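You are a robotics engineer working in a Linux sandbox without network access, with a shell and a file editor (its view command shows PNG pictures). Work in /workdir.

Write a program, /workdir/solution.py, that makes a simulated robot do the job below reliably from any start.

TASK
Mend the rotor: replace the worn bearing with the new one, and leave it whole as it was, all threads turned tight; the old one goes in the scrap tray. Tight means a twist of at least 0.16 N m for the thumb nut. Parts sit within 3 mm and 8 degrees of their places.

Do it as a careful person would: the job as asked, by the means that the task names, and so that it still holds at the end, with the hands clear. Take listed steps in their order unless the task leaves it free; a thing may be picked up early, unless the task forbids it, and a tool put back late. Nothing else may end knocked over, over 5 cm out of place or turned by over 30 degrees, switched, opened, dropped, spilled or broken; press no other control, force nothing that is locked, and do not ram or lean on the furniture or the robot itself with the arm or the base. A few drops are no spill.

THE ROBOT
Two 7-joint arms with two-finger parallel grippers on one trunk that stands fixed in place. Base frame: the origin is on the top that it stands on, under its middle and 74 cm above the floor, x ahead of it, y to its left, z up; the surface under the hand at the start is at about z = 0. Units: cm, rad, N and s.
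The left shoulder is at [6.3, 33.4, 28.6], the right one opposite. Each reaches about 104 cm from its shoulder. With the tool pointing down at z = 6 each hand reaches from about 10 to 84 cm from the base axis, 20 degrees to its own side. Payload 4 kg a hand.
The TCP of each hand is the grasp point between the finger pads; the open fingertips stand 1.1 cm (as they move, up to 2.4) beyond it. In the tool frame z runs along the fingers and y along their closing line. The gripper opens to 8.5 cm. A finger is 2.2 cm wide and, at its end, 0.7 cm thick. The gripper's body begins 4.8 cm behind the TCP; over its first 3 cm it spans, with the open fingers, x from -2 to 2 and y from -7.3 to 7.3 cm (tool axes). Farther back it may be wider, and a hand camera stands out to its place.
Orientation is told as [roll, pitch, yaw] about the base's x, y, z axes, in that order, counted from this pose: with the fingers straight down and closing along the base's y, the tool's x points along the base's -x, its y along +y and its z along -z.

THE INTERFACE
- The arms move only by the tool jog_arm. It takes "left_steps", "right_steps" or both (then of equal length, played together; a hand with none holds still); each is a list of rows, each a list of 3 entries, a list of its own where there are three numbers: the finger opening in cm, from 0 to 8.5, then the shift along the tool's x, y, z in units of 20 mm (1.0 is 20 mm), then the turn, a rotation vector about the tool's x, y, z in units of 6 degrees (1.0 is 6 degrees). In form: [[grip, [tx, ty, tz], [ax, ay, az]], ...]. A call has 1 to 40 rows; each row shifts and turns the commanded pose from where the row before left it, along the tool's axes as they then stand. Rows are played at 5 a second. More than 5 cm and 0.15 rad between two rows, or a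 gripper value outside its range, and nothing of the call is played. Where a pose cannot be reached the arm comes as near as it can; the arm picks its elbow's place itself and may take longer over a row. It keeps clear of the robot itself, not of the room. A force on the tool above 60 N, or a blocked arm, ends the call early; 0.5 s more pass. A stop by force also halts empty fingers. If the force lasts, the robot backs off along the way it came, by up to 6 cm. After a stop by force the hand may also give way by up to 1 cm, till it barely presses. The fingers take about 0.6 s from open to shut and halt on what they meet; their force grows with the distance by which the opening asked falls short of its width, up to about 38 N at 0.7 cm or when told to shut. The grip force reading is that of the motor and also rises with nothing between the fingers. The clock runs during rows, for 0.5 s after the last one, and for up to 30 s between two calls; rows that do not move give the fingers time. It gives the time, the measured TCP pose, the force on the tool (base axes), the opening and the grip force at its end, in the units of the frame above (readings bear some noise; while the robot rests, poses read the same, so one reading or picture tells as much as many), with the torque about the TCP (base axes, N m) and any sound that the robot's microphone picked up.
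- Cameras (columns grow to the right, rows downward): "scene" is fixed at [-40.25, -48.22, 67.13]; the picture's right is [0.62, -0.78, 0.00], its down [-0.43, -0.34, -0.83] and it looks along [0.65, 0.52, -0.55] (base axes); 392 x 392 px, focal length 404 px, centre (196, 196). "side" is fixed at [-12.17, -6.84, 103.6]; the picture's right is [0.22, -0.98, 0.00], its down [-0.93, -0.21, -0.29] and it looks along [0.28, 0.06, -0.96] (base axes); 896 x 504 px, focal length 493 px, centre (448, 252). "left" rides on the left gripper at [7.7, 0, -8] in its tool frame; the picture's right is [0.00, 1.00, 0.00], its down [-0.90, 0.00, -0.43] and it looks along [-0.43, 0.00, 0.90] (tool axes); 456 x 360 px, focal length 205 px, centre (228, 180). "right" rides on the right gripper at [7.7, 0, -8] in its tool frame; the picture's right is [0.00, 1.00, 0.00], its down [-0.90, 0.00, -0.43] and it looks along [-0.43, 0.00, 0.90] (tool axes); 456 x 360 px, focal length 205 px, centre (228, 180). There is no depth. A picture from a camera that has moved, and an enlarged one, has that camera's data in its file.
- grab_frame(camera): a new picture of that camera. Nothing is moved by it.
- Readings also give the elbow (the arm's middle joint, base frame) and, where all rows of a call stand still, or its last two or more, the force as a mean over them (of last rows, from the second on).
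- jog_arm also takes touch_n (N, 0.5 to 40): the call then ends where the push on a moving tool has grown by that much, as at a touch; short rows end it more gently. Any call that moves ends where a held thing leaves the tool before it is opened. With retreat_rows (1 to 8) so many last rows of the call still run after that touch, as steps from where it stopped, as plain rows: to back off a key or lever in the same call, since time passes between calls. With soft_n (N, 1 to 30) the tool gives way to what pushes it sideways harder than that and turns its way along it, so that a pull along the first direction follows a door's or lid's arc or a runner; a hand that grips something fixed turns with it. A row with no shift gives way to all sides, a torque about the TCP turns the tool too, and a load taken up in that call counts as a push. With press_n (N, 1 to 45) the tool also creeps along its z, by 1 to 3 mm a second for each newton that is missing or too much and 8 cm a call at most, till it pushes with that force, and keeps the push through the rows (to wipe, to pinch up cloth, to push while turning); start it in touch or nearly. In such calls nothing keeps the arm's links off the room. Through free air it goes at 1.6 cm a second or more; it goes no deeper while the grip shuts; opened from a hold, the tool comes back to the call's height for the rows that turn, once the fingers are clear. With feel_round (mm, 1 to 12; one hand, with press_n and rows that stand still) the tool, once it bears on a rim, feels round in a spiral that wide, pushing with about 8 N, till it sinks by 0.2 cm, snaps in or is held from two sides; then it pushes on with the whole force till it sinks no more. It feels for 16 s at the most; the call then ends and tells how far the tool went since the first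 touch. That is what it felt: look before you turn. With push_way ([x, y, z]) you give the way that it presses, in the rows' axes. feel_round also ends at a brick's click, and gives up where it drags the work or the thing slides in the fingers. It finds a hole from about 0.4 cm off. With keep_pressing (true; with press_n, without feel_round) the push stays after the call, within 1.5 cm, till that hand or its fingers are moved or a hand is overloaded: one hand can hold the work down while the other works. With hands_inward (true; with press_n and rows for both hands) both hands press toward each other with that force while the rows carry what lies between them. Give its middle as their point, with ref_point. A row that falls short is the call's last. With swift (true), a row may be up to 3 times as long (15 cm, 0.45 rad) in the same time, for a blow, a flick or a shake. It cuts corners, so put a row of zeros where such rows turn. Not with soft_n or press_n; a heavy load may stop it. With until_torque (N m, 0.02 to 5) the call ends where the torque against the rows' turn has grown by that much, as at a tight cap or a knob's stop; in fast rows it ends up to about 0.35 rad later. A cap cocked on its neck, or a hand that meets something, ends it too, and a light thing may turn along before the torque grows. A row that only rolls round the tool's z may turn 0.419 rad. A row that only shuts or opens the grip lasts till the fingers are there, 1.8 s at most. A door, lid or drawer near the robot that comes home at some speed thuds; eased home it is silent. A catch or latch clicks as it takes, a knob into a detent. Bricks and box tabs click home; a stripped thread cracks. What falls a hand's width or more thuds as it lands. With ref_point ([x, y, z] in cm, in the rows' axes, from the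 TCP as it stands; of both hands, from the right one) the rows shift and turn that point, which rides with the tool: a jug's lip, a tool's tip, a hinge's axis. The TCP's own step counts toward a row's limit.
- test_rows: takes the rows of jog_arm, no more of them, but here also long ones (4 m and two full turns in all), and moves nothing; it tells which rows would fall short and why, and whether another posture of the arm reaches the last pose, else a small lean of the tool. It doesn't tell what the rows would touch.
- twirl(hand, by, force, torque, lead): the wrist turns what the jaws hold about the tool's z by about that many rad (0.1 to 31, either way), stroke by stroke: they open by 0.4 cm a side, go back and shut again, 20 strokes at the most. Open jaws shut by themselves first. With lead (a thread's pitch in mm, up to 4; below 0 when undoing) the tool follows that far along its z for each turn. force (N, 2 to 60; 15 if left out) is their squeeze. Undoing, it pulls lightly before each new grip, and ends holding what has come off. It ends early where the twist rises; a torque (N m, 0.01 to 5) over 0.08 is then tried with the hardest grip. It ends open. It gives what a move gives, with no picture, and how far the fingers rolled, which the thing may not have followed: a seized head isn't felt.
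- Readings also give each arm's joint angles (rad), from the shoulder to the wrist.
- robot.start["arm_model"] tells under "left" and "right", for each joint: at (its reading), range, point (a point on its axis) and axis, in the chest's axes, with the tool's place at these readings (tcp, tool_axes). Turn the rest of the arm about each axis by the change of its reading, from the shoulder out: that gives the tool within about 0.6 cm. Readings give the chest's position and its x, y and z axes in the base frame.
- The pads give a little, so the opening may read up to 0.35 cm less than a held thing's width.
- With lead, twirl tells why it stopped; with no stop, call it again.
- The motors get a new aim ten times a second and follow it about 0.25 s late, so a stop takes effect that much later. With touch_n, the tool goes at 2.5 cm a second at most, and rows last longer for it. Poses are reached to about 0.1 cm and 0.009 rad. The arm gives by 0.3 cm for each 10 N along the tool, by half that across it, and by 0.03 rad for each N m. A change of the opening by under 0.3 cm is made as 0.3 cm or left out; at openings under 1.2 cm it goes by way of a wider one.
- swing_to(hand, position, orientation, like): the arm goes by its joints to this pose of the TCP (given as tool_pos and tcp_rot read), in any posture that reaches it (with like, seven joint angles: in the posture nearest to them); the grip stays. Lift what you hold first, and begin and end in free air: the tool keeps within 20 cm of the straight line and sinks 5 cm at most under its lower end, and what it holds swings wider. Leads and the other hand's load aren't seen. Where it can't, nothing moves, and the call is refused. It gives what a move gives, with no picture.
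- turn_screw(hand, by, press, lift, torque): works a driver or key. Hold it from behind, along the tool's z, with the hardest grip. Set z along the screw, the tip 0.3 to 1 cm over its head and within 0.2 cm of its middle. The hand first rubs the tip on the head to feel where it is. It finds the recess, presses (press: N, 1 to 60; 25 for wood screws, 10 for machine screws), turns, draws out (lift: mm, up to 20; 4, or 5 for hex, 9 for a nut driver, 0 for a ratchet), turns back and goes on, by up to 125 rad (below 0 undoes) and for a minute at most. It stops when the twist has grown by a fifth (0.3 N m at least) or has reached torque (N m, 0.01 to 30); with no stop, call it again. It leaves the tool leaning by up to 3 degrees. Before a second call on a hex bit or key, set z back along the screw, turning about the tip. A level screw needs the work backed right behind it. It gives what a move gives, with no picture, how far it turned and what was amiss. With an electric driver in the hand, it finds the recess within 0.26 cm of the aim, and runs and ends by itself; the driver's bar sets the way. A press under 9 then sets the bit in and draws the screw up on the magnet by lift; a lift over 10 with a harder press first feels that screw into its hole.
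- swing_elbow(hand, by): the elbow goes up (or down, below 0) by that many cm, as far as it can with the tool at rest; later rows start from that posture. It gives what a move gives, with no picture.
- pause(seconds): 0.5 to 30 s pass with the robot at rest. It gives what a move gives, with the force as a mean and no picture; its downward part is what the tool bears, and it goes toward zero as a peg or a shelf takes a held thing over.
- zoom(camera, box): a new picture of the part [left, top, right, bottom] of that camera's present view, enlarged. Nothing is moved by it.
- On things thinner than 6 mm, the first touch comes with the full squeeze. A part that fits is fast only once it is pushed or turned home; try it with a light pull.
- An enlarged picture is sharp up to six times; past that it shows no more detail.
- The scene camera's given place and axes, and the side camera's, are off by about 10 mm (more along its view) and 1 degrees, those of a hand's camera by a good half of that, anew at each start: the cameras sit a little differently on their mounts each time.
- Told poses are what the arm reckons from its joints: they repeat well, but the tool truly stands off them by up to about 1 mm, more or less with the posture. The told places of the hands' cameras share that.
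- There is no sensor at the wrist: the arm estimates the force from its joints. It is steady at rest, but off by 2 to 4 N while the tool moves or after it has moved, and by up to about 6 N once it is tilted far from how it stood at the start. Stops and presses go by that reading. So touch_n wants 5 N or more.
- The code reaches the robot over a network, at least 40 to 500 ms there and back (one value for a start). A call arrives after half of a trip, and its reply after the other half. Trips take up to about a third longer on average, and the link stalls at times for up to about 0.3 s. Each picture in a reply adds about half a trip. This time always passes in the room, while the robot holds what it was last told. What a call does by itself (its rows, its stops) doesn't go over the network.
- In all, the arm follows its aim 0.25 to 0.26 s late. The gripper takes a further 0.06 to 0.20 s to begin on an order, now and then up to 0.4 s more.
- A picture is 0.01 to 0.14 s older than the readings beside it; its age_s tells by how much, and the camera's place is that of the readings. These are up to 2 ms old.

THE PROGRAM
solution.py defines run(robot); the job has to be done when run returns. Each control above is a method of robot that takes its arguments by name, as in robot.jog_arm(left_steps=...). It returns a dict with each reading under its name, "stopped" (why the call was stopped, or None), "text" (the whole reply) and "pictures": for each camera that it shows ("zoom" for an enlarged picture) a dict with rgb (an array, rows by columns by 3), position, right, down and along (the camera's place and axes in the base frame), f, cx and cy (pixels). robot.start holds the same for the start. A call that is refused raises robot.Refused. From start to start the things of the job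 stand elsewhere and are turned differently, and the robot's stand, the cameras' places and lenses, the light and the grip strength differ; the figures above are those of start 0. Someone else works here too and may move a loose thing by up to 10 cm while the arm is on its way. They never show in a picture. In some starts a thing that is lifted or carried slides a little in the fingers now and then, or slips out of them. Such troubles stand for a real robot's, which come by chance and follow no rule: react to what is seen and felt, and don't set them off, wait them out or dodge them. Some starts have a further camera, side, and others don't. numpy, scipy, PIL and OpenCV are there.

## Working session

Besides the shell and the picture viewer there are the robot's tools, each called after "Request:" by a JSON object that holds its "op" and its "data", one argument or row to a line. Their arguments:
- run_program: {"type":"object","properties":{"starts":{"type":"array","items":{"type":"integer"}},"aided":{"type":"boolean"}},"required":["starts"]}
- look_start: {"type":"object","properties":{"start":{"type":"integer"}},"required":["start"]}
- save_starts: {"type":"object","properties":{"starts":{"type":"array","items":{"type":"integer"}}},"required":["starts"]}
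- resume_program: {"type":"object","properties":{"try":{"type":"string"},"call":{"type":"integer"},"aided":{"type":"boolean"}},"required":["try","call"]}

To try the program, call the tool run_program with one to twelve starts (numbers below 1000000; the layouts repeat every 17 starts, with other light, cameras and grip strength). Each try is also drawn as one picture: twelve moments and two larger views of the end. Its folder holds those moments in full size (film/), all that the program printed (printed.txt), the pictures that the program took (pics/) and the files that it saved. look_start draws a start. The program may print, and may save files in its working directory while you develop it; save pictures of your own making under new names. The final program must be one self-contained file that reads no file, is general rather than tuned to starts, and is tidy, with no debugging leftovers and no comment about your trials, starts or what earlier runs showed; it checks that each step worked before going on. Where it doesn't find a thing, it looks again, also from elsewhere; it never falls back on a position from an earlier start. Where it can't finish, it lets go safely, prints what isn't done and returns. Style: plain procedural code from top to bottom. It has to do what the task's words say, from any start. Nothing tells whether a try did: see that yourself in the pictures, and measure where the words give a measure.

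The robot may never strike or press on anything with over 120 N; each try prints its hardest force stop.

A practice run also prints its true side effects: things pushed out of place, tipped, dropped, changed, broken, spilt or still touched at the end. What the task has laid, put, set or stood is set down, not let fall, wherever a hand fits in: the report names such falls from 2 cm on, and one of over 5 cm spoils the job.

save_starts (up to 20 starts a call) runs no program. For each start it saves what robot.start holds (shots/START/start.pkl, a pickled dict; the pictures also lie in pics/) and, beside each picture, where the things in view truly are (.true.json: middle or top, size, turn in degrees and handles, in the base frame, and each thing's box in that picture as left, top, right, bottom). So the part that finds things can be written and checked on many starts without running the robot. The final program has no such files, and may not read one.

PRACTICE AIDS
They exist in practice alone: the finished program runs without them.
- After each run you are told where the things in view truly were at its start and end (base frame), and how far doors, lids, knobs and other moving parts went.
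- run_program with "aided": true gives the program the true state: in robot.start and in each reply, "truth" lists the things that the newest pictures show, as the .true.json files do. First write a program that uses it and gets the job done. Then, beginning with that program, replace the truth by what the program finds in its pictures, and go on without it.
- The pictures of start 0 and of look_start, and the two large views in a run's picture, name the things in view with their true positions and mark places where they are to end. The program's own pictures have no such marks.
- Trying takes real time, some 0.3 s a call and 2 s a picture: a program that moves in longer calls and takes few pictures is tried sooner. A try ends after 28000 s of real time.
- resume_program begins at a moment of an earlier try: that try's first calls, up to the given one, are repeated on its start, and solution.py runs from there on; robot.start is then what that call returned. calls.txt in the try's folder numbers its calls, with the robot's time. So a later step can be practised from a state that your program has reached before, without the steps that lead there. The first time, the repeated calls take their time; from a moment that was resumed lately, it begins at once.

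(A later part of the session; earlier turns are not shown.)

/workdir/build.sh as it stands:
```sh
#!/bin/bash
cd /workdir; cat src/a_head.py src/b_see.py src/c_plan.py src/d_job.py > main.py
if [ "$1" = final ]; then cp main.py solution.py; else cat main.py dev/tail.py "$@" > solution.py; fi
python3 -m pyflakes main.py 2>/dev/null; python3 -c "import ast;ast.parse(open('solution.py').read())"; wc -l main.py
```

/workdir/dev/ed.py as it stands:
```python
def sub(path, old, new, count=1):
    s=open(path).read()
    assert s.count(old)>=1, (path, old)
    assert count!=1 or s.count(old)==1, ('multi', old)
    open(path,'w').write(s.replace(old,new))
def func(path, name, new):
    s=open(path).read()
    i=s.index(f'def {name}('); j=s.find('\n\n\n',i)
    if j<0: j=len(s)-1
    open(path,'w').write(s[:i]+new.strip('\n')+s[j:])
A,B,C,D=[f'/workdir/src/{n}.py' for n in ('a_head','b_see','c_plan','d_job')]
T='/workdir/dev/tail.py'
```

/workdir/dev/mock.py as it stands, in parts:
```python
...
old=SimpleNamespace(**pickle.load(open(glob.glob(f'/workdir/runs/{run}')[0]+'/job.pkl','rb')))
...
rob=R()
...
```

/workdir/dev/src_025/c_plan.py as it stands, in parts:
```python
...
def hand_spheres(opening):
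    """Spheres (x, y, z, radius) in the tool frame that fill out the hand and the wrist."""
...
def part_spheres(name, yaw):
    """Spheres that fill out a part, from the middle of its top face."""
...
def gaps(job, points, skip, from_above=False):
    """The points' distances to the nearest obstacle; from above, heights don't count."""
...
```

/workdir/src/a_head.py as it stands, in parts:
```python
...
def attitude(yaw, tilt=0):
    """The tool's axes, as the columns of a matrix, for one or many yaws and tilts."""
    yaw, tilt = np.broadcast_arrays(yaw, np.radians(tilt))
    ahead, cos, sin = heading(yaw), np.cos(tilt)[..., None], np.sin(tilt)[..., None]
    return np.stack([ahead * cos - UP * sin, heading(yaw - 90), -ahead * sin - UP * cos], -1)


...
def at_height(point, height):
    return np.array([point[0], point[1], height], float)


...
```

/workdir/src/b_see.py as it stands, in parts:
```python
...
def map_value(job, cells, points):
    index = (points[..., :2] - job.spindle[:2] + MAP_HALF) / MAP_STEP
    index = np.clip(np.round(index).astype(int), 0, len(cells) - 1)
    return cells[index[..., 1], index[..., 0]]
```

```bash
cd /workdir && cat dev/mock.py dev/mk.sh; grep -h 'choose_spot' runs/019_start80/log.txt runs/024_start97/log.txt runs/025_start114/log.txt runs/025_start131/log.txt | cut -c1-150
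```

```text
"""Runs the program against a fake robot (kinematics only) with the pictures of an earlier run."""
import sys, pickle, glob, os; sys.path.insert(0,'/workdir'); os.makedirs('/workdir/runs/mock_'+sys.argv[1].split('_')[1],exist_ok=True); os.chdir('/workdir/runs/mock_'+sys.argv[1].split('_')[1])
import numpy as np
from types import SimpleNamespace
from scipy.spatial.transform import Rotation
import solution as m
run=sys.argv[1]; n=int(run.split('start')[1]); n=n if os.path.exists(f'/workdir/shots/{n}') else n%17
old=SimpleNamespace(**pickle.load(open(glob.glob(f'/workdir/runs/{run}')[0]+'/job.pkl','rb')))
st=pickle.load(open(f'/workdir/shots/{n}/start.pkl','rb'))
stat=SimpleNamespace(out=(-99,0),swings=0,flip=0,limit=0,stray=0,swdev=0,rej=0,n=0,room=(9,0),mast=(99,0))
FREE=[True]
class R:
    class Refused(Exception): pass
    def __init__(s):
        s.start=st; s.r={k:v for k,v in st.items()}; s.r['stopped']=None; s.r['text']=''; s.r['clock']=0; s.turn=0; s.w=8.5
    def pose(s,h): return np.array(s.r[h+'_tool_pos'],float), Rotation.from_euler('xyz',s.r[h+'_tcp_rot']).as_matrix()@m.attitude(180)
    def put(s,h,p,A,q):
        j=m._S.job; s.r=dict(s.r); s.r[h+'_tool_pos']=p.tolist(); s.r[h+'_tcp_rot']=Rotation.from_matrix(A@m.attitude(180).T).as_euler('xyz').tolist()
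        s.r[h+'_joint angles']=list(q); s.r[h+'_elbow']=m.arm_at(j,q)[0][3].round(1).tolist()
    def play(s,h,rows,real):
        p,A=s.pose(h); j=m.supposing(m._S.job,hand=h); q=np.array(s.r[h+'_joint angles']); rg=np.array(st['arm_model'][h]['range']); bad=False
        for g,t,a in rows:
            k=int(max(np.linalg.norm(t)*2/4,np.linalg.norm(a)*6/10))+1; p0,A0=p,A
            for f in np.arange(1,k+1)/k:
                p=p0+A0@np.array(t)*2*f; A=A0@Rotation.from_rotvec(np.radians(np.array(a)*6*f)).as_matrix()
                q=m.solve_joints(j,q,p,A,FREE[0]); bad|=bool(((q<rg[:,0]-0.05)|(q>rg[:,1]+0.05)).any()); q=np.clip(q,rg[:,0]-.3,rg[:,1]+.3)
                if real and j.bare_room is not None:
                    P=m.arm_at(j,q)[0]; o=m.beyond(j.indoors+j.table,P[[3,5]])[0].max()+5
                    if o>stat.out[0]: stat.out=(round(o,1),round(s.r['clock']),P[[3,5],:2].round().tolist())
                    if p[2]>19.2 and j.hand==h:
                        sp=m.hand_spheres(5)
                        if j.held:
                            ld=m.part_spheres(j.held.name,-j.held.skew); ld[:,:3]=j.held.offset+ld[:,:3]@m.attitude(0,j.held.tilt); sp=np.vstack([sp,ld])
                        rm=(m.gaps(j,p+sp[:,:3]@A.T,[])-sp[:,3]).min()
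                        if rm<stat.room[0]: stat.room=(round(rm,1),round(s.r['clock']))
                        rm=m.mast_gaps(np.vstack([np.linspace(P[1],P[3],9),np.linspace(P[3],P[5],9)])).min()
                        if rm<stat.mast[0]: stat.mast=(round(rm,1),round(s.r['clock']))
                    stat.stray=max(stat.stray,round(m.elbow_stray(j,q))); stat.flip+=q[5]<0; q[5]<0 and m._log('FLIP',p,m.yaw_and_tilt(A),q); stat.n+=1
        return p,A,q,bad
    def jog_arm(s,left_steps=None,right_steps=None,**k):
        h='left' if left_steps else 'right'; s.r=dict(s.r,stopped=None)
        rows=left_steps or right_steps; assert len(rows)<=40
        for g,t,a in rows:
            assert np.linalg.norm(t)*2<=5 and 0<=g<=8.5
            assert np.radians(np.linalg.norm(a)*6)<=(0.15 if np.hypot(*a[:2])>1e-3 else 0.419),a
        p,A,q,bad=s.play(h,rows,True); stat.limit+=bad
        if bad: m._log('LIMIT',q)
        if k.get('touch_n')==5 and (p-old.spindle)@m.heading({3:225,12:135,6:0,9:0,16:0}.get(n%17,180))<17.8: p[2]+=0.6; s.r['stopped']='touch'
        s.put(h,p,A,q); s.r[h+'_width']=g if g else s.w; s.r['clock']+=0.5+0.2*len(rows)
        s.r[h+'_moment']=[0,0,0.3 if g==0 else 0]; s.r[h+'_grasp_force']=30
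        return s.r
    def test_rows(s,left_steps=None,right_steps=None):
        bad=s.play('left' if left_steps else 'right',left_steps or right_steps,False)[3]; stat.rej+=bad
        return {'text':'(joint at its end)' if bad else 'every row is in reach'}
    def swing_to(s,hand,position,orientation,like):
        j=m._S.job; p,A=np.array(position),Rotation.from_euler('xyz',orientation).as_matrix()@m.attitude(180); q=np.array(like); q0=np.array(s.r[hand+'_joint angles']); rg=np.array(st['arm_model'][hand]['range'])
        for _ in range(3): q=m.solve_joints(j,q,p,A)
        if ((q<rg[:,0])|(q>rg[:,1])).any(): m._log('SWING OUT OF RANGE',q0,q); raise s.Refused('range')
        if j.bare_room is not None: stat.swdev=max(stat.swdev,round(np.linalg.norm(m.arm_at(j,(q+q0)/2)[0][7]-p),1))
        P=np.array([m.arm_at(j,q0+(q-q0)*f)[0][7] for f in np.linspace(0,1,9)])-p
        if j.bare_room is not None and np.linalg.norm(P,axis=1).max()>2.5: m._log('DEV',P[np.linalg.norm(P,axis=1).argmax()].round(1),'dip',P[:,2].min().round(1),'at',p.round(),j.held and j.held.name,q0,q)
        stat.swings+=1; s.put(hand,p,A,q); s.r['clock']+=2; return s.r
    def grab_frame(s,camera): return {'pictures':st['pictures'],'text':''}
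    def zoom(s,camera,box): return {'pictures':{'zoom':st['pictures'][camera]},'text':''}
rob=R()
_g=m.grip
def grip(job,hold): rob.w=hold.width; return _g(job,hold)
m.grip=grip
m.find_face=lambda job,view,name,guess,search: guess
m.arm_yaw=lambda job,views,name,face,guess=None,span=0: old.seats[name].yaw if guess is None else guess
m.find_tray=lambda job,view,guess: old.places[m.TRAY]
def sight(job,s,search): s.append(0); job.spindle=old.spindle
m.sight_nut=sight
_u=m.update_map
def um(job):
    t=m.supposing(job,overviews=old.overviews,mount_fault=old.mount_fault); _u(t); job.big_room,job.bare_room=t.big_room,t.bare_room; job.mount_fault=old.mount_fault; m._dump(t)
m.update_map=um
_b=m.best_spots
m.best_spots=lambda job,views,name: [m.at_height(old.truth[name].get('centre',old.truth[name].get('top')),1.2)] if name!=m.NUT else [old.spindle]
cnt=[0]
def free(job): cnt[0]+=1; return cnt[0]==10
m.nut_is_free=free
_hc=m.hand_cost
m.hand_cost=lambda job,hand: _hc(job,hand)-1000*(hand==old.hand)
_pl=m.plan
def pl(job):
    _pl(job); os.system('cp job.pkl plan.pkl')
m.plan=pl
if len(sys.argv)>2: exec(open(sys.argv[2]).read())
m.run(rob)
m._dump(m._S.job)
print(str(vars(stat)).replace('np.float64','').replace('np.int64',''))
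#!/bin/bash
# mk.sh RUN...   (PATCH=file to inject)
cd /workdir; one(){ r=$1; mkdir -p runs/mock_${r#*_}; o=$(python3 dev/mock.py $r $PATCH 2>&1 | cut -c1-260); echo "== $r
$o
$(grep "choose_spot\|feel_t\|choose_str" runs/mock_${r#*_}/log.txt | cut -c14-190 | sed 's/(\([a-z ]*\).*) ->/(\1)/; s/choose_//; s/None//; s/<place//; s/spot//' | tr -s ' '| tr '\n' ';')
$(grep "choose_hold" runs/mock_${r#*_}/log.txt | sed 's/.*-> <hold//' | awk '!s[$0]++' | grep -v "t0 a0" | tr -d '\n') $(grep END runs/mock_${r#*_}/log.txt)"; }
export -f one; printf '%s\n' "$@" | xargs -P2 -I{} bash -c 'one {}'
  82.0 #107    choose_spot(<hold wash arm t0 a3.8 s0>) -> True <place [23.32 15.86  2.6 ] 30.0>
  92.8 #114    choose_spot(<hold rinse arm t0 a0 s180>) -> True <place [19.32 33.86  2.  ] 120.0>
  96.1 #118    choose_spot(<hold thumb nut t0 a0 s0>) -> True <place [17.32 19.86  1.7 ] 0.0>
 118.3 #137    choose_spot(<hold slide ring t0 a0 s0>) -> True <place [-6.68 25.86  0.8 ] 0.0>
 137.4 #155    choose_spot(<hold spacer t0 a0 s0>) -> True <place [-8.68 19.86  2.  ] 0.0>
 504.9 #371      choose_spot(<hold new bearing t0 a0 s0>, <hold new bearing t-30 a0 s0>) -> True <place [15.32 25.86  1.2 ] 0.0>
  72.3 #76     choose_spot(<hold wash arm t0 a3.8 s0>) -> True <place [23.42 15.83  2.6 ] 30.0>
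  82.4 #83     choose_spot(<hold rinse arm t0 a0 s180>) -> True <place [19.42 33.83  2.  ] 120.0>
  85.3 #87     choose_spot(<hold thumb nut t0 a0 s0>) -> True <place [17.42 19.83  1.7 ] 0.0>
  94.6 #103    choose_spot(<hold slide ring t0 a0 s0>) -> True <place [21.42  7.83  0.8 ] 0.0>
  99.6 #111    choose_spot(<hold spacer t0 a0 s0>) -> True <place [9.42 3.83 2.  ] 0.0>
 447.5 #326      choose_spot(<hold new bearing t0 a0 s0>, <hold new bearing t-30 a0 s0>) -> True <place [15.42 25.83  1.2 ] 0.0>
  79.1 #77     choose_spot(<hold wash arm t0 a3.8 s0>) -> True <place [23.4  15.81  2.6 ] 30.0>
  93.1 #87     choose_spot(<hold rinse arm t0 a0 s180>) -> True <place [19.4  33.81  2.  ] 120.0>
  96.6 #91     choose_spot(<hold thumb nut t0 a0 s0>) -> True <place [17.4  19.81  1.7 ] 0.0>
 167.5 #162    choose_spot(<hold slide ring t0 a0 s0>) -> True <place [-32.6   -2.19   0.8 ] 0.0>
 181.0 #175    choose_spot(<hold spacer t0 a0 s0>) -> True <place [-6.6  23.81  2.  ] 0.0>
 562.0 #402      choose_spot(<hold new bearing t0 a0 s0>, <hold new bearing t-30 a0 s0>) -> True <place [-24.6   -8.19   1.2 ] 0.0>
  74.3 #77     choose_spot(<hold wash arm t0 a3.8 s0>) -> True <place [23.44 15.84  2.6 ] 30.0>
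  86.7 #87     choose_spot(<hold rinse arm t0 a0 s180>) -> True <place [19.44 33.84  2.  ] 120.0>
  90.2 #91     choose_spot(<hold thumb nut t0 a0 s0>) -> True <place [17.44 19.84  1.7 ] 0.0>
 153.9 #161    choose_spot(<hold slide ring t0 a0 s0>) -> True <place [-32.56  -2.16   0.8 ] 0.0>
 168.0 #174    choose_spot(<hold spacer t0 a0 s0>) -> True <place [-6.56 23.84  2.  ] 0.0>
 391.0 #309      choose_spot(<hold rinse arm t0 a0 s180>) -> True <place [-24.56 -10.16   2.  ] 255.0>
 559.4 #424      choose_spot(<hold new bearing t0 a0 s0>, <hold new bearing t-30 a0 s0>) -> True <place [23.44 23.84  1.2 ] 0.0>
```

```bash
cd /workdir && ./build.sh && python3 - <<'E'
import sys; sys.path.insert(0,'/workdir/dev')
from ed import *
sub('/workdir/dev/mock.py',"[m.at_height(old.truth[name].get('centre',old.truth[name].get('top')),1.2)] if","[m.at_height(old.places[name].face,1.2)] if")
E
cat > dev/p_risk.py <<'E'
_tr=m.travel; RISK=[]
def travel(j,route):
    if j.bare_room is not None:
        P=np.array([j.pos]+[p for p,a in route]); A=np.array([j.axes]+[a for p,a in route])
        sp=m.hand_spheres(j.held.width if j.held else 5.5)
        if j.held:
            ld=m.part_spheres(j.held.name,-j.held.skew); ld[:,:3]=j.held.offset+ld[:,:3]@m.attitude(0,j.held.tilt); sp=np.vstack([sp,ld])
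        pts=P[:,None]+sp[:,:3]@A.transpose(0,2,1)
        room=(m.gaps(j,pts,[])-sp[:,3]).min(1)
        big=np.where(pts[...,2]-sp[:,3]<29,m.map_value(j,j.big_room,pts)-sp[:,3],99).min(1)
        if room.min()<2 or big.min()<2: print('  risk t=%d'%rob.r['clock'],j.held and j.held.name,len(route),'room %.1f %.1f %.1f'%(room[0],room.min(),room[-1]),'big %.1f %.1f %.1f'%(big[0],big.min(),big[-1]),P[-1].round())
    return _tr(j,route)
m.travel=travel
E
export OMP_NUM_THREADS=1; time PATCH=/workdir/dev/p_risk.py timeout 570 dev/mk.sh 025_start131 024_start97 025_start122 025_start132 025_start108 025_start111 025_start118 025_start109 024_start95 024_start103 024_start104 024_start96 2>&1 | grep -v '^ strokes\|^The rotor' | cut -c1-200
```

```text
1498 main.py
== 025_start131
  risk t=24 None 18 room 3.7 1.9 1.9 big 17.0 10.1 15.4 [ 3. 18. 20.]
  risk t=31 None 4 room 1.9 0.4 0.4 big 15.4 12.6 18.9 [ 1. 21. 20.]
  risk t=33 None 8 room 0.4 0.4 3.4 big 18.9 12.3 16.3 [ 3. 18. 20.]
  risk t=42 None 9 room 3.4 2.5 5.7 big 16.3 1.1 6.0 [ 7. -8. 24.]
  risk t=45 None 20 room 5.7 1.3 15.1 big 6.0 2.9 3.3 [29. 21. 24.]
  risk t=182 rinse arm 37 room 2.0 0.3 2.9 big 16.5 -2.4 13.0 [19. 34. 20.]
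  risk t=214 slide ring 9 room 1.6 1.6 2.5 big 11.7 2.0 25.0 [-7. 26. 20.]
  risk t=244 None 4 room 6.5 4.3 4.6 big 1.0 1.0 14.6 [ 1. 15. 20.]
  risk t=257 wash arm 5 room 1.7 1.7 9.7 big 15.6 4.0 4.0 [20. 14. 20.]
  risk t=284 worn bearing 14 room 1.5 1.5 11.5 big 12.2 5.8 5.8 [25. 21. 24.]
  risk t=301 None 17 room 7.1 1.6 3.5 big 9.3 2.9 5.6 [ 4. -8. 20.]
  risk t=312 new bearing 11 room 3.5 1.3 1.3 big 6.1 -0.9 15.6 [15. 26. 20.]
  risk t=323 None 22 room 1.2 1.2 2.6 big 15.6 8.0 11.8 [16. 26. 20.]
  risk t=337 new bearing 4 room 2.6 1.5 1.5 big 11.8 11.8 12.2 [ 4. 18. 20.]
  risk t=363 wash arm 5 room 9.7 1.7 1.7 big 4.0 4.0 15.6 [ 1. 15. 20.]
  risk t=375 None 4 room 4.6 4.3 6.5 big 14.6 1.0 1.0 [ 9.  4. 20.]
  risk t=402 slide ring 11 room 2.5 1.0 1.6 big 29.2 4.8 15.6 [ 3. 18. 20.]
  risk t=430 rinse arm 37 room 2.9 0.3 2.0 big 13.0 -2.4 16.5 [ 3. 18. 20.]
{'out': ((2.7), 44, [[6.0, -35.0], [7.0, -8.0]]), 'swings': 14, 'flip': (0), 'limit': 0, 'stray': 11, 'swdev': (1.5), 'rej': 2, 'n': 1814, 'room': ((0.3), 192), 'mast': ((9.3), 23)}
 wash arm t0 a3.8 s0>  worn bearing t-30 a0 s0>  new bearing t-30 a0 s0>   498.9 #445  END real 28 cpu 28
== 024_start97
  risk t=24 None 18 room 3.7 2.0 2.0 big 8.9 8.9 10.3 [ 3. 18. 20.]
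  risk t=31 None 4 room 2.0 0.4 0.4 big 10.3 8.1 8.1 [ 1. 21. 20.]
  risk t=33 None 8 room 0.4 0.4 3.4 big 8.1 7.7 10.1 [ 3. 18. 20.]
  risk t=42 None 9 room 3.4 2.5 5.7 big 10.1 1.2 6.0 [ 6. -8. 24.]
  risk t=45 None 20 room 5.7 1.3 15.1 big 6.0 2.9 3.3 [29. 21. 24.]
  risk t=68 None 24 room 3.8 1.3 16.3 big 12.2 -2.8 10.0 [-31. -11.  20.]
  risk t=81 None 21 room 16.3 4.6 4.6 big 10.0 -2.1 16.3 [ 6. 16. 28.]
  risk t=94 None 25 room 3.6 3.6 21.9 big 8.9 -5.7 -0.5 [-40.  -0.  20.]
  risk t=107 None 25 room 21.9 2.9 2.9 big -0.5 -5.7 9.1 [ 3. 18. 20.]
  risk t=114 None 21 room 2.9 1.4 22.5 big 9.1 -3.2 6.8 [-39.  -9.  20.]
  risk t=128 None 22 room 22.5 1.8 3.8 big 6.8 -1.6 11.4 [ 3. 18. 20.]
  risk t=235 rinse arm 37 room 2.0 0.3 2.8 big 13.4 -2.4 13.0 [19. 34. 20.]
  risk t=266 slide ring 47 room 1.6 0.9 17.1 big 11.9 -1.7 3.7 [-35.  -4.  20.]
  risk t=290 None 20 room 16.7 0.8 3.8 big 3.7 -1.9 11.4 [ 3. 18. 20.]
  risk t=306 spacer 19 room 2.3 0.2 10.4 big 11.4 0.7 12.3 [-25. -10.  20.]
  risk t=320 None 32 room 10.4 4.1 4.6 big 11.3 -1.9 11.3 [ 1. 15. 20.]
  risk t=340 wash arm 5 room 1.7 1.7 9.7 big 12.0 4.0 4.0 [20. 14. 20.]
  risk t=367 worn bearing 14 room 1.5 1.5 11.4 big 12.3 5.9 5.9 [25. 21. 24.]
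  risk t=384 None 17 room 7.1 1.5 3.5 big 9.1 3.2 5.6 [ 3. -8. 20.]
  risk t=416 new bearing 27 room 13.1 0.9 1.5 big 6.3 -2.0 8.1 [ 3. 18. 20.]
  risk t=449 wash arm 5 room 9.7 1.7 1.7 big 4.0 4.0 12.0 [ 1. 15. 20.]
  risk t=460 None 19 room 4.6 0.5 11.0 big 11.3 -0.3 13.7 [-27. -12.  28.]
  risk t=475 spacer 19 room 9.9 3.9 3.9 big 12.3 -1.7 14.0 [ 1. 16. 28.]
  risk t=493 None 20 room 2.5 0.8 16.7 big 12.9 -2.4 2.0 [-35.  -4.  20.]
  risk t=505 slide ring 20 room 17.1 1.6 1.6 big 2.5 -2.0 13.6 [ 3. 18. 20.]
  risk t=530 rinse arm 37 room 2.8 0.3 2.0 big 13.0 -2.4 13.4 [ 3. 18. 20.]
{'out': ((11.3), 476, [[15.0, -40.0], [-3.0, -19.0]]), 'swings': 22, 'flip': (0), 'limit': 0, 'stray': 11, 'swdev': (1.9), 'rej': 2, 'n': 2133, 'room': ((-0.9), 309), 'mast': ((4.9), 422)}
 wash arm t0 a3.8 s0>  worn bearing t-30 a0 s0>  new bearing t-30 a0 s0>   598.1 #505  END real 59 cpu 59
== 025_start122
  risk t=21 None 11 room 3.5 0.3 0.3 big 99.0 2.9 10.8 [ 10. -24.  20.]
  risk t=26 None 16 room 0.3 0.3 0.5 big 10.8 3.0 9.7 [ 11. -25.  20.]
  risk t=36 None 1 room 0.5 0.5 0.5 big 9.7 9.7 9.7 [ 11. -25.  20.]
  risk t=39 None 20 room 0.5 0.5 7.3 big 9.7 3.4 3.4 [ 24. -25.  24.]
  risk t=54 None 13 room 11.1 1.1 1.1 big 13.2 11.2 21.6 [  8. -22.  20.]
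  risk t=58 None 1 room 1.1 1.1 1.1 big 21.6 21.6 21.6 [  8. -22.  20.]
  risk t=60 None 1 room 1.1 1.1 1.1 big 21.6 21.6 21.6 [  8. -22.  20.]
  risk t=61 None 1 room 1.1 1.1 1.1 big 21.6 21.6 21.6 [  8. -22.  20.]
  risk t=62 None 1 room 1.1 1.1 1.1 big 21.6 21.6 21.6 [  8. -22.  20.]
  risk t=64 None 18 room 1.1 0.4 0.4 big 21.6 6.2 17.8 [ 11. -25.  20.]
  risk t=74 None 1 room 0.5 0.4 0.4 big 17.7 17.7 17.8 [ 11. -25.  20.]
  risk t=75 None 18 room 0.5 0.5 20.7 big 17.7 3.0 3.1 [ 48. -39.  20.]
  risk t=88 None 18 room 20.7 0.4 0.4 big 3.1 3.0 17.8 [ 11. -25.  20.]
  risk t=98 None 7 room 0.5 0.5 2.4 big 17.7 5.0 10.9 [ 11. -24.  20.]
  risk t=109 None 2 room 2.5 1.9 1.9 big 10.9 10.4 10.7 [ 11. -24.  20.]
  risk t=183 thumb nut 20 room 2.0 1.5 6.3 big 13.2 5.0 5.0 [ 30. -17.  20.]
  risk t=200 None 25 room 6.3 0.4 0.4 big 4.3 3.3 17.8 [ 11. -25.  20.]
  risk t=218 rinse arm 20 room 1.2 1.2 16.4 big 17.8 1.0 4.7 [ 42. -36.  20.]
  risk t=247 slide ring 20 room 1.4 1.4 6.7 big 11.5 2.8 2.8 [ 28. -11.  20.]
  risk t=300 None 7 room 9.2 1.1 1.1 big 3.0 3.0 21.6 [  8. -22.  20.]
  risk t=314 wash arm 29 room 1.1 1.1 9.0 big 22.7 1.2 5.4 [ 8. 11. 20.]
  risk t=342 worn bearing 14 room 1.6 1.6 2.8 big 11.5 5.2 12.8 [ 8. -1. 24.]
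  risk t=383 new bearing 16 room 3.9 1.6 1.6 big 10.6 3.2 11.5 [ 11. -24.  20.]
  risk t=412 wash arm 29 room 9.0 1.1 1.1 big 5.4 1.2 22.7 [  8. -22.  20.]
  risk t=430 None 7 room 1.1 1.1 9.2 big 21.6 3.0 3.0 [ 34. -21.  20.]
  risk t=471 slide ring 20 room 6.7 1.4 1.4 big 2.8 2.8 11.5 [ 11. -24.  20.]
  risk t=500 rinse arm 20 room 17.8 1.2 1.2 big 4.7 1.0 17.8 [ 11. -25.  20.]
  risk t=515 None 25 room 0.4 0.4 6.3 big 17.8 3.3 4.3 [ 30. -17.  20.]
  risk t=530 thumb nut 20 room 6.3 1.5 2.0 big 5.0 5.0 13.2 [ 11. -24.  20.]
{'out': ((4.4), 319, [[4.0, 37.0], [19.0, 18.0]]), 'swings': 41, 'flip': (17), 'limit': 0, 'stray': 12, 'swdev': (2.8), 'rej': 0, 'n': 1621, 'room': ((0.5), 24), 'mast': ((11.1), 26)}
 wash arm t-18 a3.6 s0>  rinse arm t-30 a0 s202>  slide ring t-40 a0 s0>  spacer t-40 a0 s0>  worn bearing t-40 a0 s0>  new bearing t-40 a0 s0>  thumb nut t-40 a0 s0>   574.4 #485  END real 34 cpu 34
== 025_start132
  risk t=231 slide ring 10 room 1.6 1.6 14.2 big 21.1 3.9 3.9 [32. 14. 20.]
  risk t=282 wash arm 4 room 1.5 1.5 10.3 big 26.0 7.2 7.2 [24. 11. 20.]
  risk t=304 worn bearing 10 room 1.5 1.5 17.7 big 20.3 6.0 6.0 [29. 13. 24.]
  risk t=332 new bearing 34 room 11.4 1.5 1.5 big 13.8 9.1 20.3 [10. -0. 20.]
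  risk t=362 wash arm 4 room 10.3 1.5 1.5 big 7.2 7.2 26.0 [10.  4. 20.]
  risk t=409 slide ring 10 room 14.2 1.6 1.6 big 3.9 3.9 21.1 [10. -0. 20.]
  risk t=451 thumb nut 12 room 14.6 1.2 2.1 big 3.6 3.6 25.3 [10. -0. 20.]
{'out': ((2.8), 41, [[1.0, -36.0], [25.0, -22.0]]), 'swings': 12, 'flip': (0), 'limit': 1, 'stray': 10, 'swdev': (2.1), 'rej': 0, 'n': 1951, 'room': ((1.2), 456), 'mast': ((12.6), 307)}
 wash arm t15 a-3.6 s180>  worn bearing t-30 a0 s0>  new bearing t-30 a0 s0>   494.7 #423  END real 14 cpu 14
== 025_start108
  risk t=305 slide ring 7 room 1.6 1.6 14.8 big 19.5 14.1 14.1 [ 29. -12.  20.]
  risk t=348 wash arm 4 room 1.7 1.7 8.8 big 19.9 19.9 30.0 [26. 16. 20.]
  risk t=371 worn bearing 8 room 1.5 1.5 14.7 big 22.2 18.7 18.7 [ 17. -12.  24.]
  risk t=395 new bearing 7 room 4.9 1.5 1.5 big 6.5 4.0 22.5 [16. 10. 20.]
  risk t=419 wash arm 4 room 8.8 1.7 1.7 big 30.0 19.9 19.9 [15.  6. 20.]
  risk t=461 slide ring 7 room 14.8 1.6 1.6 big 14.0 14.0 18.4 [15. 10. 20.]
{'out': ((6.8), 145, [[12.0, -29.0], [32.0, -16.0]]), 'swings': 9, 'flip': (0), 'limit': 0, 'stray': 9, 'swdev': (1.2), 'rej': 0, 'n': 2119, 'room': ((1.5), 366), 'mast': ((6.9), 433)}
 wash arm t0 a3.8 s0>  worn bearing t-30 a0 s0>  new bearing t-30 a0 s0>   540.1 #467  END real 14 cpu 15
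== 025_start111
  risk t=293 slide ring 16 room 1.6 1.6 3.4 big 16.5 12.8 13.6 [ 11. -20.  20.]
  risk t=340 wash arm 8 room 1.7 1.7 11.8 big 17.0 8.7 8.7 [ 27. -22.  20.]
  risk t=365 worn bearing 3 room 1.5 1.5 10.3 big 19.9 16.7 16.7 [12. -9. 24.]
  risk t=385 new bearing 4 room 9.1 1.5 1.5 big 16.9 16.9 20.4 [16.  0. 20.]
  risk t=407 wash arm 8 room 11.8 1.7 1.7 big 8.7 8.7 17.0 [15.  4. 20.]
  risk t=450 slide ring 6 room 3.4 1.6 1.6 big 13.6 13.6 16.8 [15. -0. 20.]
{'out': ((5.5), 350, [[21.0, 29.0], [28.0, 6.0]]), 'swings': 8, 'flip': (0), 'limit': 0, 'stray': 18, 'swdev': (1.1), 'rej': 0, 'n': 2086, 'room': ((1.5), 359), 'mast': ((14.8), 440)}
 wash arm t0 a3.8 s180>  worn bearing t-30 a0 s0>  new bearing t-30 a0 s0>   532.8 #469  END real 13 cpu 14
== 025_start118
  risk t=165 None 13 room 3.8 2.9 5.5 big 11.5 1.0 1.0 [-14. -22.  20.]
  risk t=177 None 12 room 5.5 1.9 3.8 big 1.0 1.0 7.6 [10. -5. 20.]
  risk t=319 slide ring 9 room 1.6 1.6 2.9 big 12.5 3.0 3.0 [ -8. -21.  20.]
  risk t=329 None 8 room 2.9 1.7 4.2 big 3.0 3.0 12.5 [10. -5. 20.]
  risk t=362 wash arm 6 room 1.7 1.7 6.1 big 12.5 12.5 23.1 [ 22. -27.  20.]
  risk t=387 worn bearing 4 room 1.5 1.5 10.8 big 15.9 15.9 21.4 [ 16. -16.  24.]
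  risk t=398 None 7 room 1.5 1.5 3.3 big 10.4 9.2 9.2 [  6. -18.  24.]
  risk t=409 new bearing 4 room 9.8 1.5 1.5 big 21.0 15.9 15.9 [11. -5. 20.]
  risk t=432 wash arm 6 room 6.1 1.7 1.7 big 23.1 12.5 12.5 [10. -9. 20.]
  risk t=462 None 9 room 4.2 1.7 2.9 big 12.0 3.0 3.0 [ -8. -21.  20.]
  risk t=471 slide ring 8 room 2.9 1.6 1.6 big 3.0 3.0 12.5 [10. -5. 20.]
{'out': ((0.6), 470, [[-3.0, 8.0], [-8.0, -21.0]]), 'swings': 8, 'flip': (0), 'limit': 0, 'stray': 15, 'swdev': (1.1), 'rej': 0, 'n': 2137, 'room': ((1.5), 381), 'mast': ((5.6), 463)}
 wash arm t0 a-3.8 s180>  worn bearing t-30 a0 s0>  new bearing t-30 a0 s0>   548.7 #484  END real 17 cpu 17
== 025_start109
  risk t=50 None 9 room 4.4 3.6 18.4 big 25.4 0.8 0.8 [35.  3. 20.]
  risk t=61 None 9 room 18.4 3.6 4.4 big 0.8 0.8 24.9 [10.  9. 20.]
  risk t=66 None 13 room 3.8 3.8 17.8 big 25.2 1.9 1.9 [44. 23. 20.]
  risk t=76 None 13 room 17.8 3.8 3.8 big 1.9 1.9 25.2 [10.  5. 20.]
  risk t=220 slide ring 8 room 1.6 1.6 8.9 big 25.7 16.3 16.3 [16. 15. 20.]
  risk t=265 wash arm 5 room 1.7 1.7 15.3 big 26.4 7.1 7.1 [29.  7. 20.]
  risk t=290 worn bearing 8 room 1.5 1.5 17.3 big 19.8 4.5 4.5 [31. 13. 24.]
  risk t=319 new bearing 34 room 14.3 1.5 1.5 big 6.3 6.3 19.8 [10.  5. 20.]
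  risk t=355 wash arm 5 room 15.3 1.7 1.7 big 7.1 7.1 26.4 [10.  9. 20.]
  risk t=394 slide ring 3 room 8.9 1.6 1.6 big 16.3 16.3 21.8 [10.  5. 20.]
{'out': ((4.0), 74, [[25.0, -2.0], [44.0, 23.0]]), 'swings': 9, 'flip': (0), 'limit': 1, 'stray': 12, 'swdev': (0.9), 'rej': 0, 'n': 1904, 'room': ((1.5), 284), 'mast': ((14.9), 21)}
 wash arm t0 a-3.8 s0>  worn bearing t-30 a0 s0>  new bearing t-30 a0 s0>   474.6 #405  END real 11 cpu 12
== 024_start95
  risk t=51 None 19 room 3.8 3.3 16.1 big 23.5 1.4 1.4 [ 35. -13.  20.]
  risk t=63 None 19 room 16.1 3.3 3.8 big 1.4 1.4 23.5 [10.  5. 20.]
  risk t=92 None 35 room 3.8 3.8 8.2 big 24.5 1.4 1.4 [35. 20. 20.]
  risk t=112 None 9 room 8.2 3.8 3.8 big 1.4 1.4 20.1 [10.  5. 20.]
  risk t=253 slide ring 6 room 1.6 1.6 5.0 big 24.8 21.3 36.8 [-2. 15. 20.]
  risk t=298 wash arm 6 room 1.7 1.7 4.2 big 24.5 4.7 4.7 [21. 18. 20.]
  risk t=321 worn bearing 12 room 1.5 1.5 16.6 big 18.3 5.5 7.5 [26. 18. 24.]
  risk t=352 new bearing 30 room 10.7 1.5 1.5 big 14.4 14.4 18.3 [10.  5. 20.]
  risk t=384 wash arm 6 room 4.2 1.7 1.7 big 4.7 4.7 24.5 [10.  9. 20.]
  risk t=426 slide ring 6 room 4.4 1.6 1.6 big 36.3 20.6 24.1 [10.  5. 20.]
{'out': ((3.0), 220, [[20.0, -24.0], [30.0, -3.0]]), 'swings': 14, 'flip': (0), 'limit': 0, 'stray': 12, 'swdev': (1.2), 'rej': 0, 'n': 1979, 'room': ((1.5), 316), 'mast': ((9.8), 424)}
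 wash arm t0 a-3.8 s0>  worn bearing t-30 a0 s0>  new bearing t-30 a0 s0>   504.1 #424  END real 13 cpu 13
== 024_start103
  risk t=80 None 11 room 3.8 3.6 12.8 big 12.1 0.9 0.9 [ 39. -23.  20.]
  risk t=92 None 10 room 12.8 3.6 3.8 big 0.9 0.9 12.5 [10. -5. 20.]
  risk t=234 slide ring 14 room 1.6 1.6 14.4 big 13.2 3.3 3.3 [ 34. -17.  20.]
  risk t=277 wash arm 5 room 1.7 1.7 14.7 big 12.5 9.0 9.0 [28. -9. 20.]
  risk t=301 worn bearing 6 room 1.5 1.5 17.3 big 16.4 5.3 5.3 [26. 10. 24.]
  risk t=324 new bearing 4 room 9.3 1.5 1.5 big 12.8 12.8 16.4 [10. -5. 20.]
  risk t=348 wash arm 5 room 14.7 1.7 1.7 big 9.0 9.0 12.5 [10. -9. 20.]
  risk t=386 slide ring 10 room 14.4 1.6 1.6 big 3.3 3.3 12.7 [10. -5. 20.]
{'out': ((5.2), 315, [[4.0, 37.0], [16.0, 13.0]]), 'swings': 7, 'flip': (0), 'limit': 0, 'stray': 8, 'swdev': (1.1), 'rej': 0, 'n': 1884, 'room': ((1.5), 296), 'mast': ((15.1), 23)}
 wash arm t0 a-3.8 s180>  worn bearing t-30 a0 s0>  new bearing t-30 a0 s0>   466.8 #402  END real 13 cpu 13
== 024_start104
  risk t=245 slide ring 4 room 1.6 1.6 10.4 big 13.1 12.0 12.0 [22. -9. 20.]
  risk t=285 wash arm 5 room 1.7 1.7 14.8 big 12.5 7.1 7.1 [28. -7. 20.]
  risk t=310 worn bearing 27 room 1.5 1.5 4.5 big 16.5 10.8 23.1 [ 5. 18. 24.]
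  risk t=342 new bearing 36 room 9.2 1.5 1.5 big 14.8 5.5 16.5 [10. -5. 20.]
  risk t=376 wash arm 5 room 14.8 1.7 1.7 big 7.1 7.1 12.5 [10. -9. 20.]
  risk t=415 slide ring 4 room 9.8 1.6 1.6 big 12.7 12.7 12.8 [10. -5. 20.]
{'out': ((10.0), 86, [[18.0, 0.0], [31.0, -28.0]]), 'swings': 11, 'flip': (0), 'limit': 0, 'stray': 10, 'swdev': (1.4), 'rej': 0, 'n': 1962, 'room': ((1.5), 305), 'mast': ((11.1), 47)}
 wash arm t0 a-3.8 s0>  worn bearing t-30 a0 s0>  new bearing t-30 a0 s0>   493.6 #414  END real 15 cpu 15
== 024_start96
  risk t=215 slide ring 6 room 1.6 1.6 3.5 big 14.0 8.9 9.6 [ 18. -25.  20.]
  risk t=255 wash arm 4 room 1.7 1.7 10.1 big 13.1 4.4 4.4 [23. -1. 20.]
  risk t=277 worn bearing 30 room 1.5 1.5 8.0 big 9.5 8.6 19.7 [12. 13. 24.]
  risk t=299 None 15 room 11.1 5.4 6.5 big 14.9 -3.1 -3.1 [ 30. -12.  20.]
  risk t=312 new bearing 32 room 6.5 1.5 1.5 big -3.6 -3.6 9.5 [10. -5. 20.]
  risk t=344 wash arm 4 room 10.1 1.7 1.7 big 4.4 4.4 13.1 [10. -9. 20.]
  risk t=384 slide ring 6 room 4.1 1.6 1.6 big 7.7 5.8 9.2 [10. -5. 20.]
{'out': ((6.6), 295, [[4.0, 39.0], [27.0, 24.0]]), 'swings': 9, 'flip': (0), 'limit': 0, 'stray': 12, 'swdev': (1.3), 'rej': 0, 'n': 1852, 'room': ((1.5), 322), 'mast': ((11.1), 185)}
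 wash arm t0 a-3.8 s0>  worn bearing t-30 a0 s0>  new bearing t-30 a0 s0>   461.1 #399  END real 13 cpu 13
real	2m7.315s
user	4m5.409s
sys	0m3.312s
```

```bash
cd /workdir; ls; wc -l src/*.py main.py solution.py; cat build.sh; ls runs | tail -30
```

```text
build.sh
dev
main.py
mont.py
pics
runs
shots
solution.py
src
start0
summ.py
   132 src/a_head.py
   245 src/b_see.py
   423 src/c_plan.py
   698 src/d_job.py
  1498 main.py
  1580 solution.py
  4576 total
#!/bin/bash
cd /workdir; cat src/a_head.py src/b_see.py src/c_plan.py src/d_job.py > main.py
if [ "$1" = final ]; then cp main.py solution.py; else cat main.py dev/tail.py "$@" > solution.py; fi
python3 -m pyflakes main.py 2>/dev/null; python3 -c "import ast;ast.parse(open('solution.py').read())"; wc -l main.py
mock_start10
mock_start103
mock_start104
mock_start108
mock_start109
mock_start11
mock_start111
mock_start118
mock_start12
mock_start122
mock_start13
mock_start131
mock_start132
mock_start14
mock_start15
mock_start16
mock_start2
mock_start20
mock_start3
mock_start4
mock_start5
mock_start6
mock_start64
mock_start7
mock_start8
mock_start81
mock_start9
mock_start95
mock_start96
mock_start97
```

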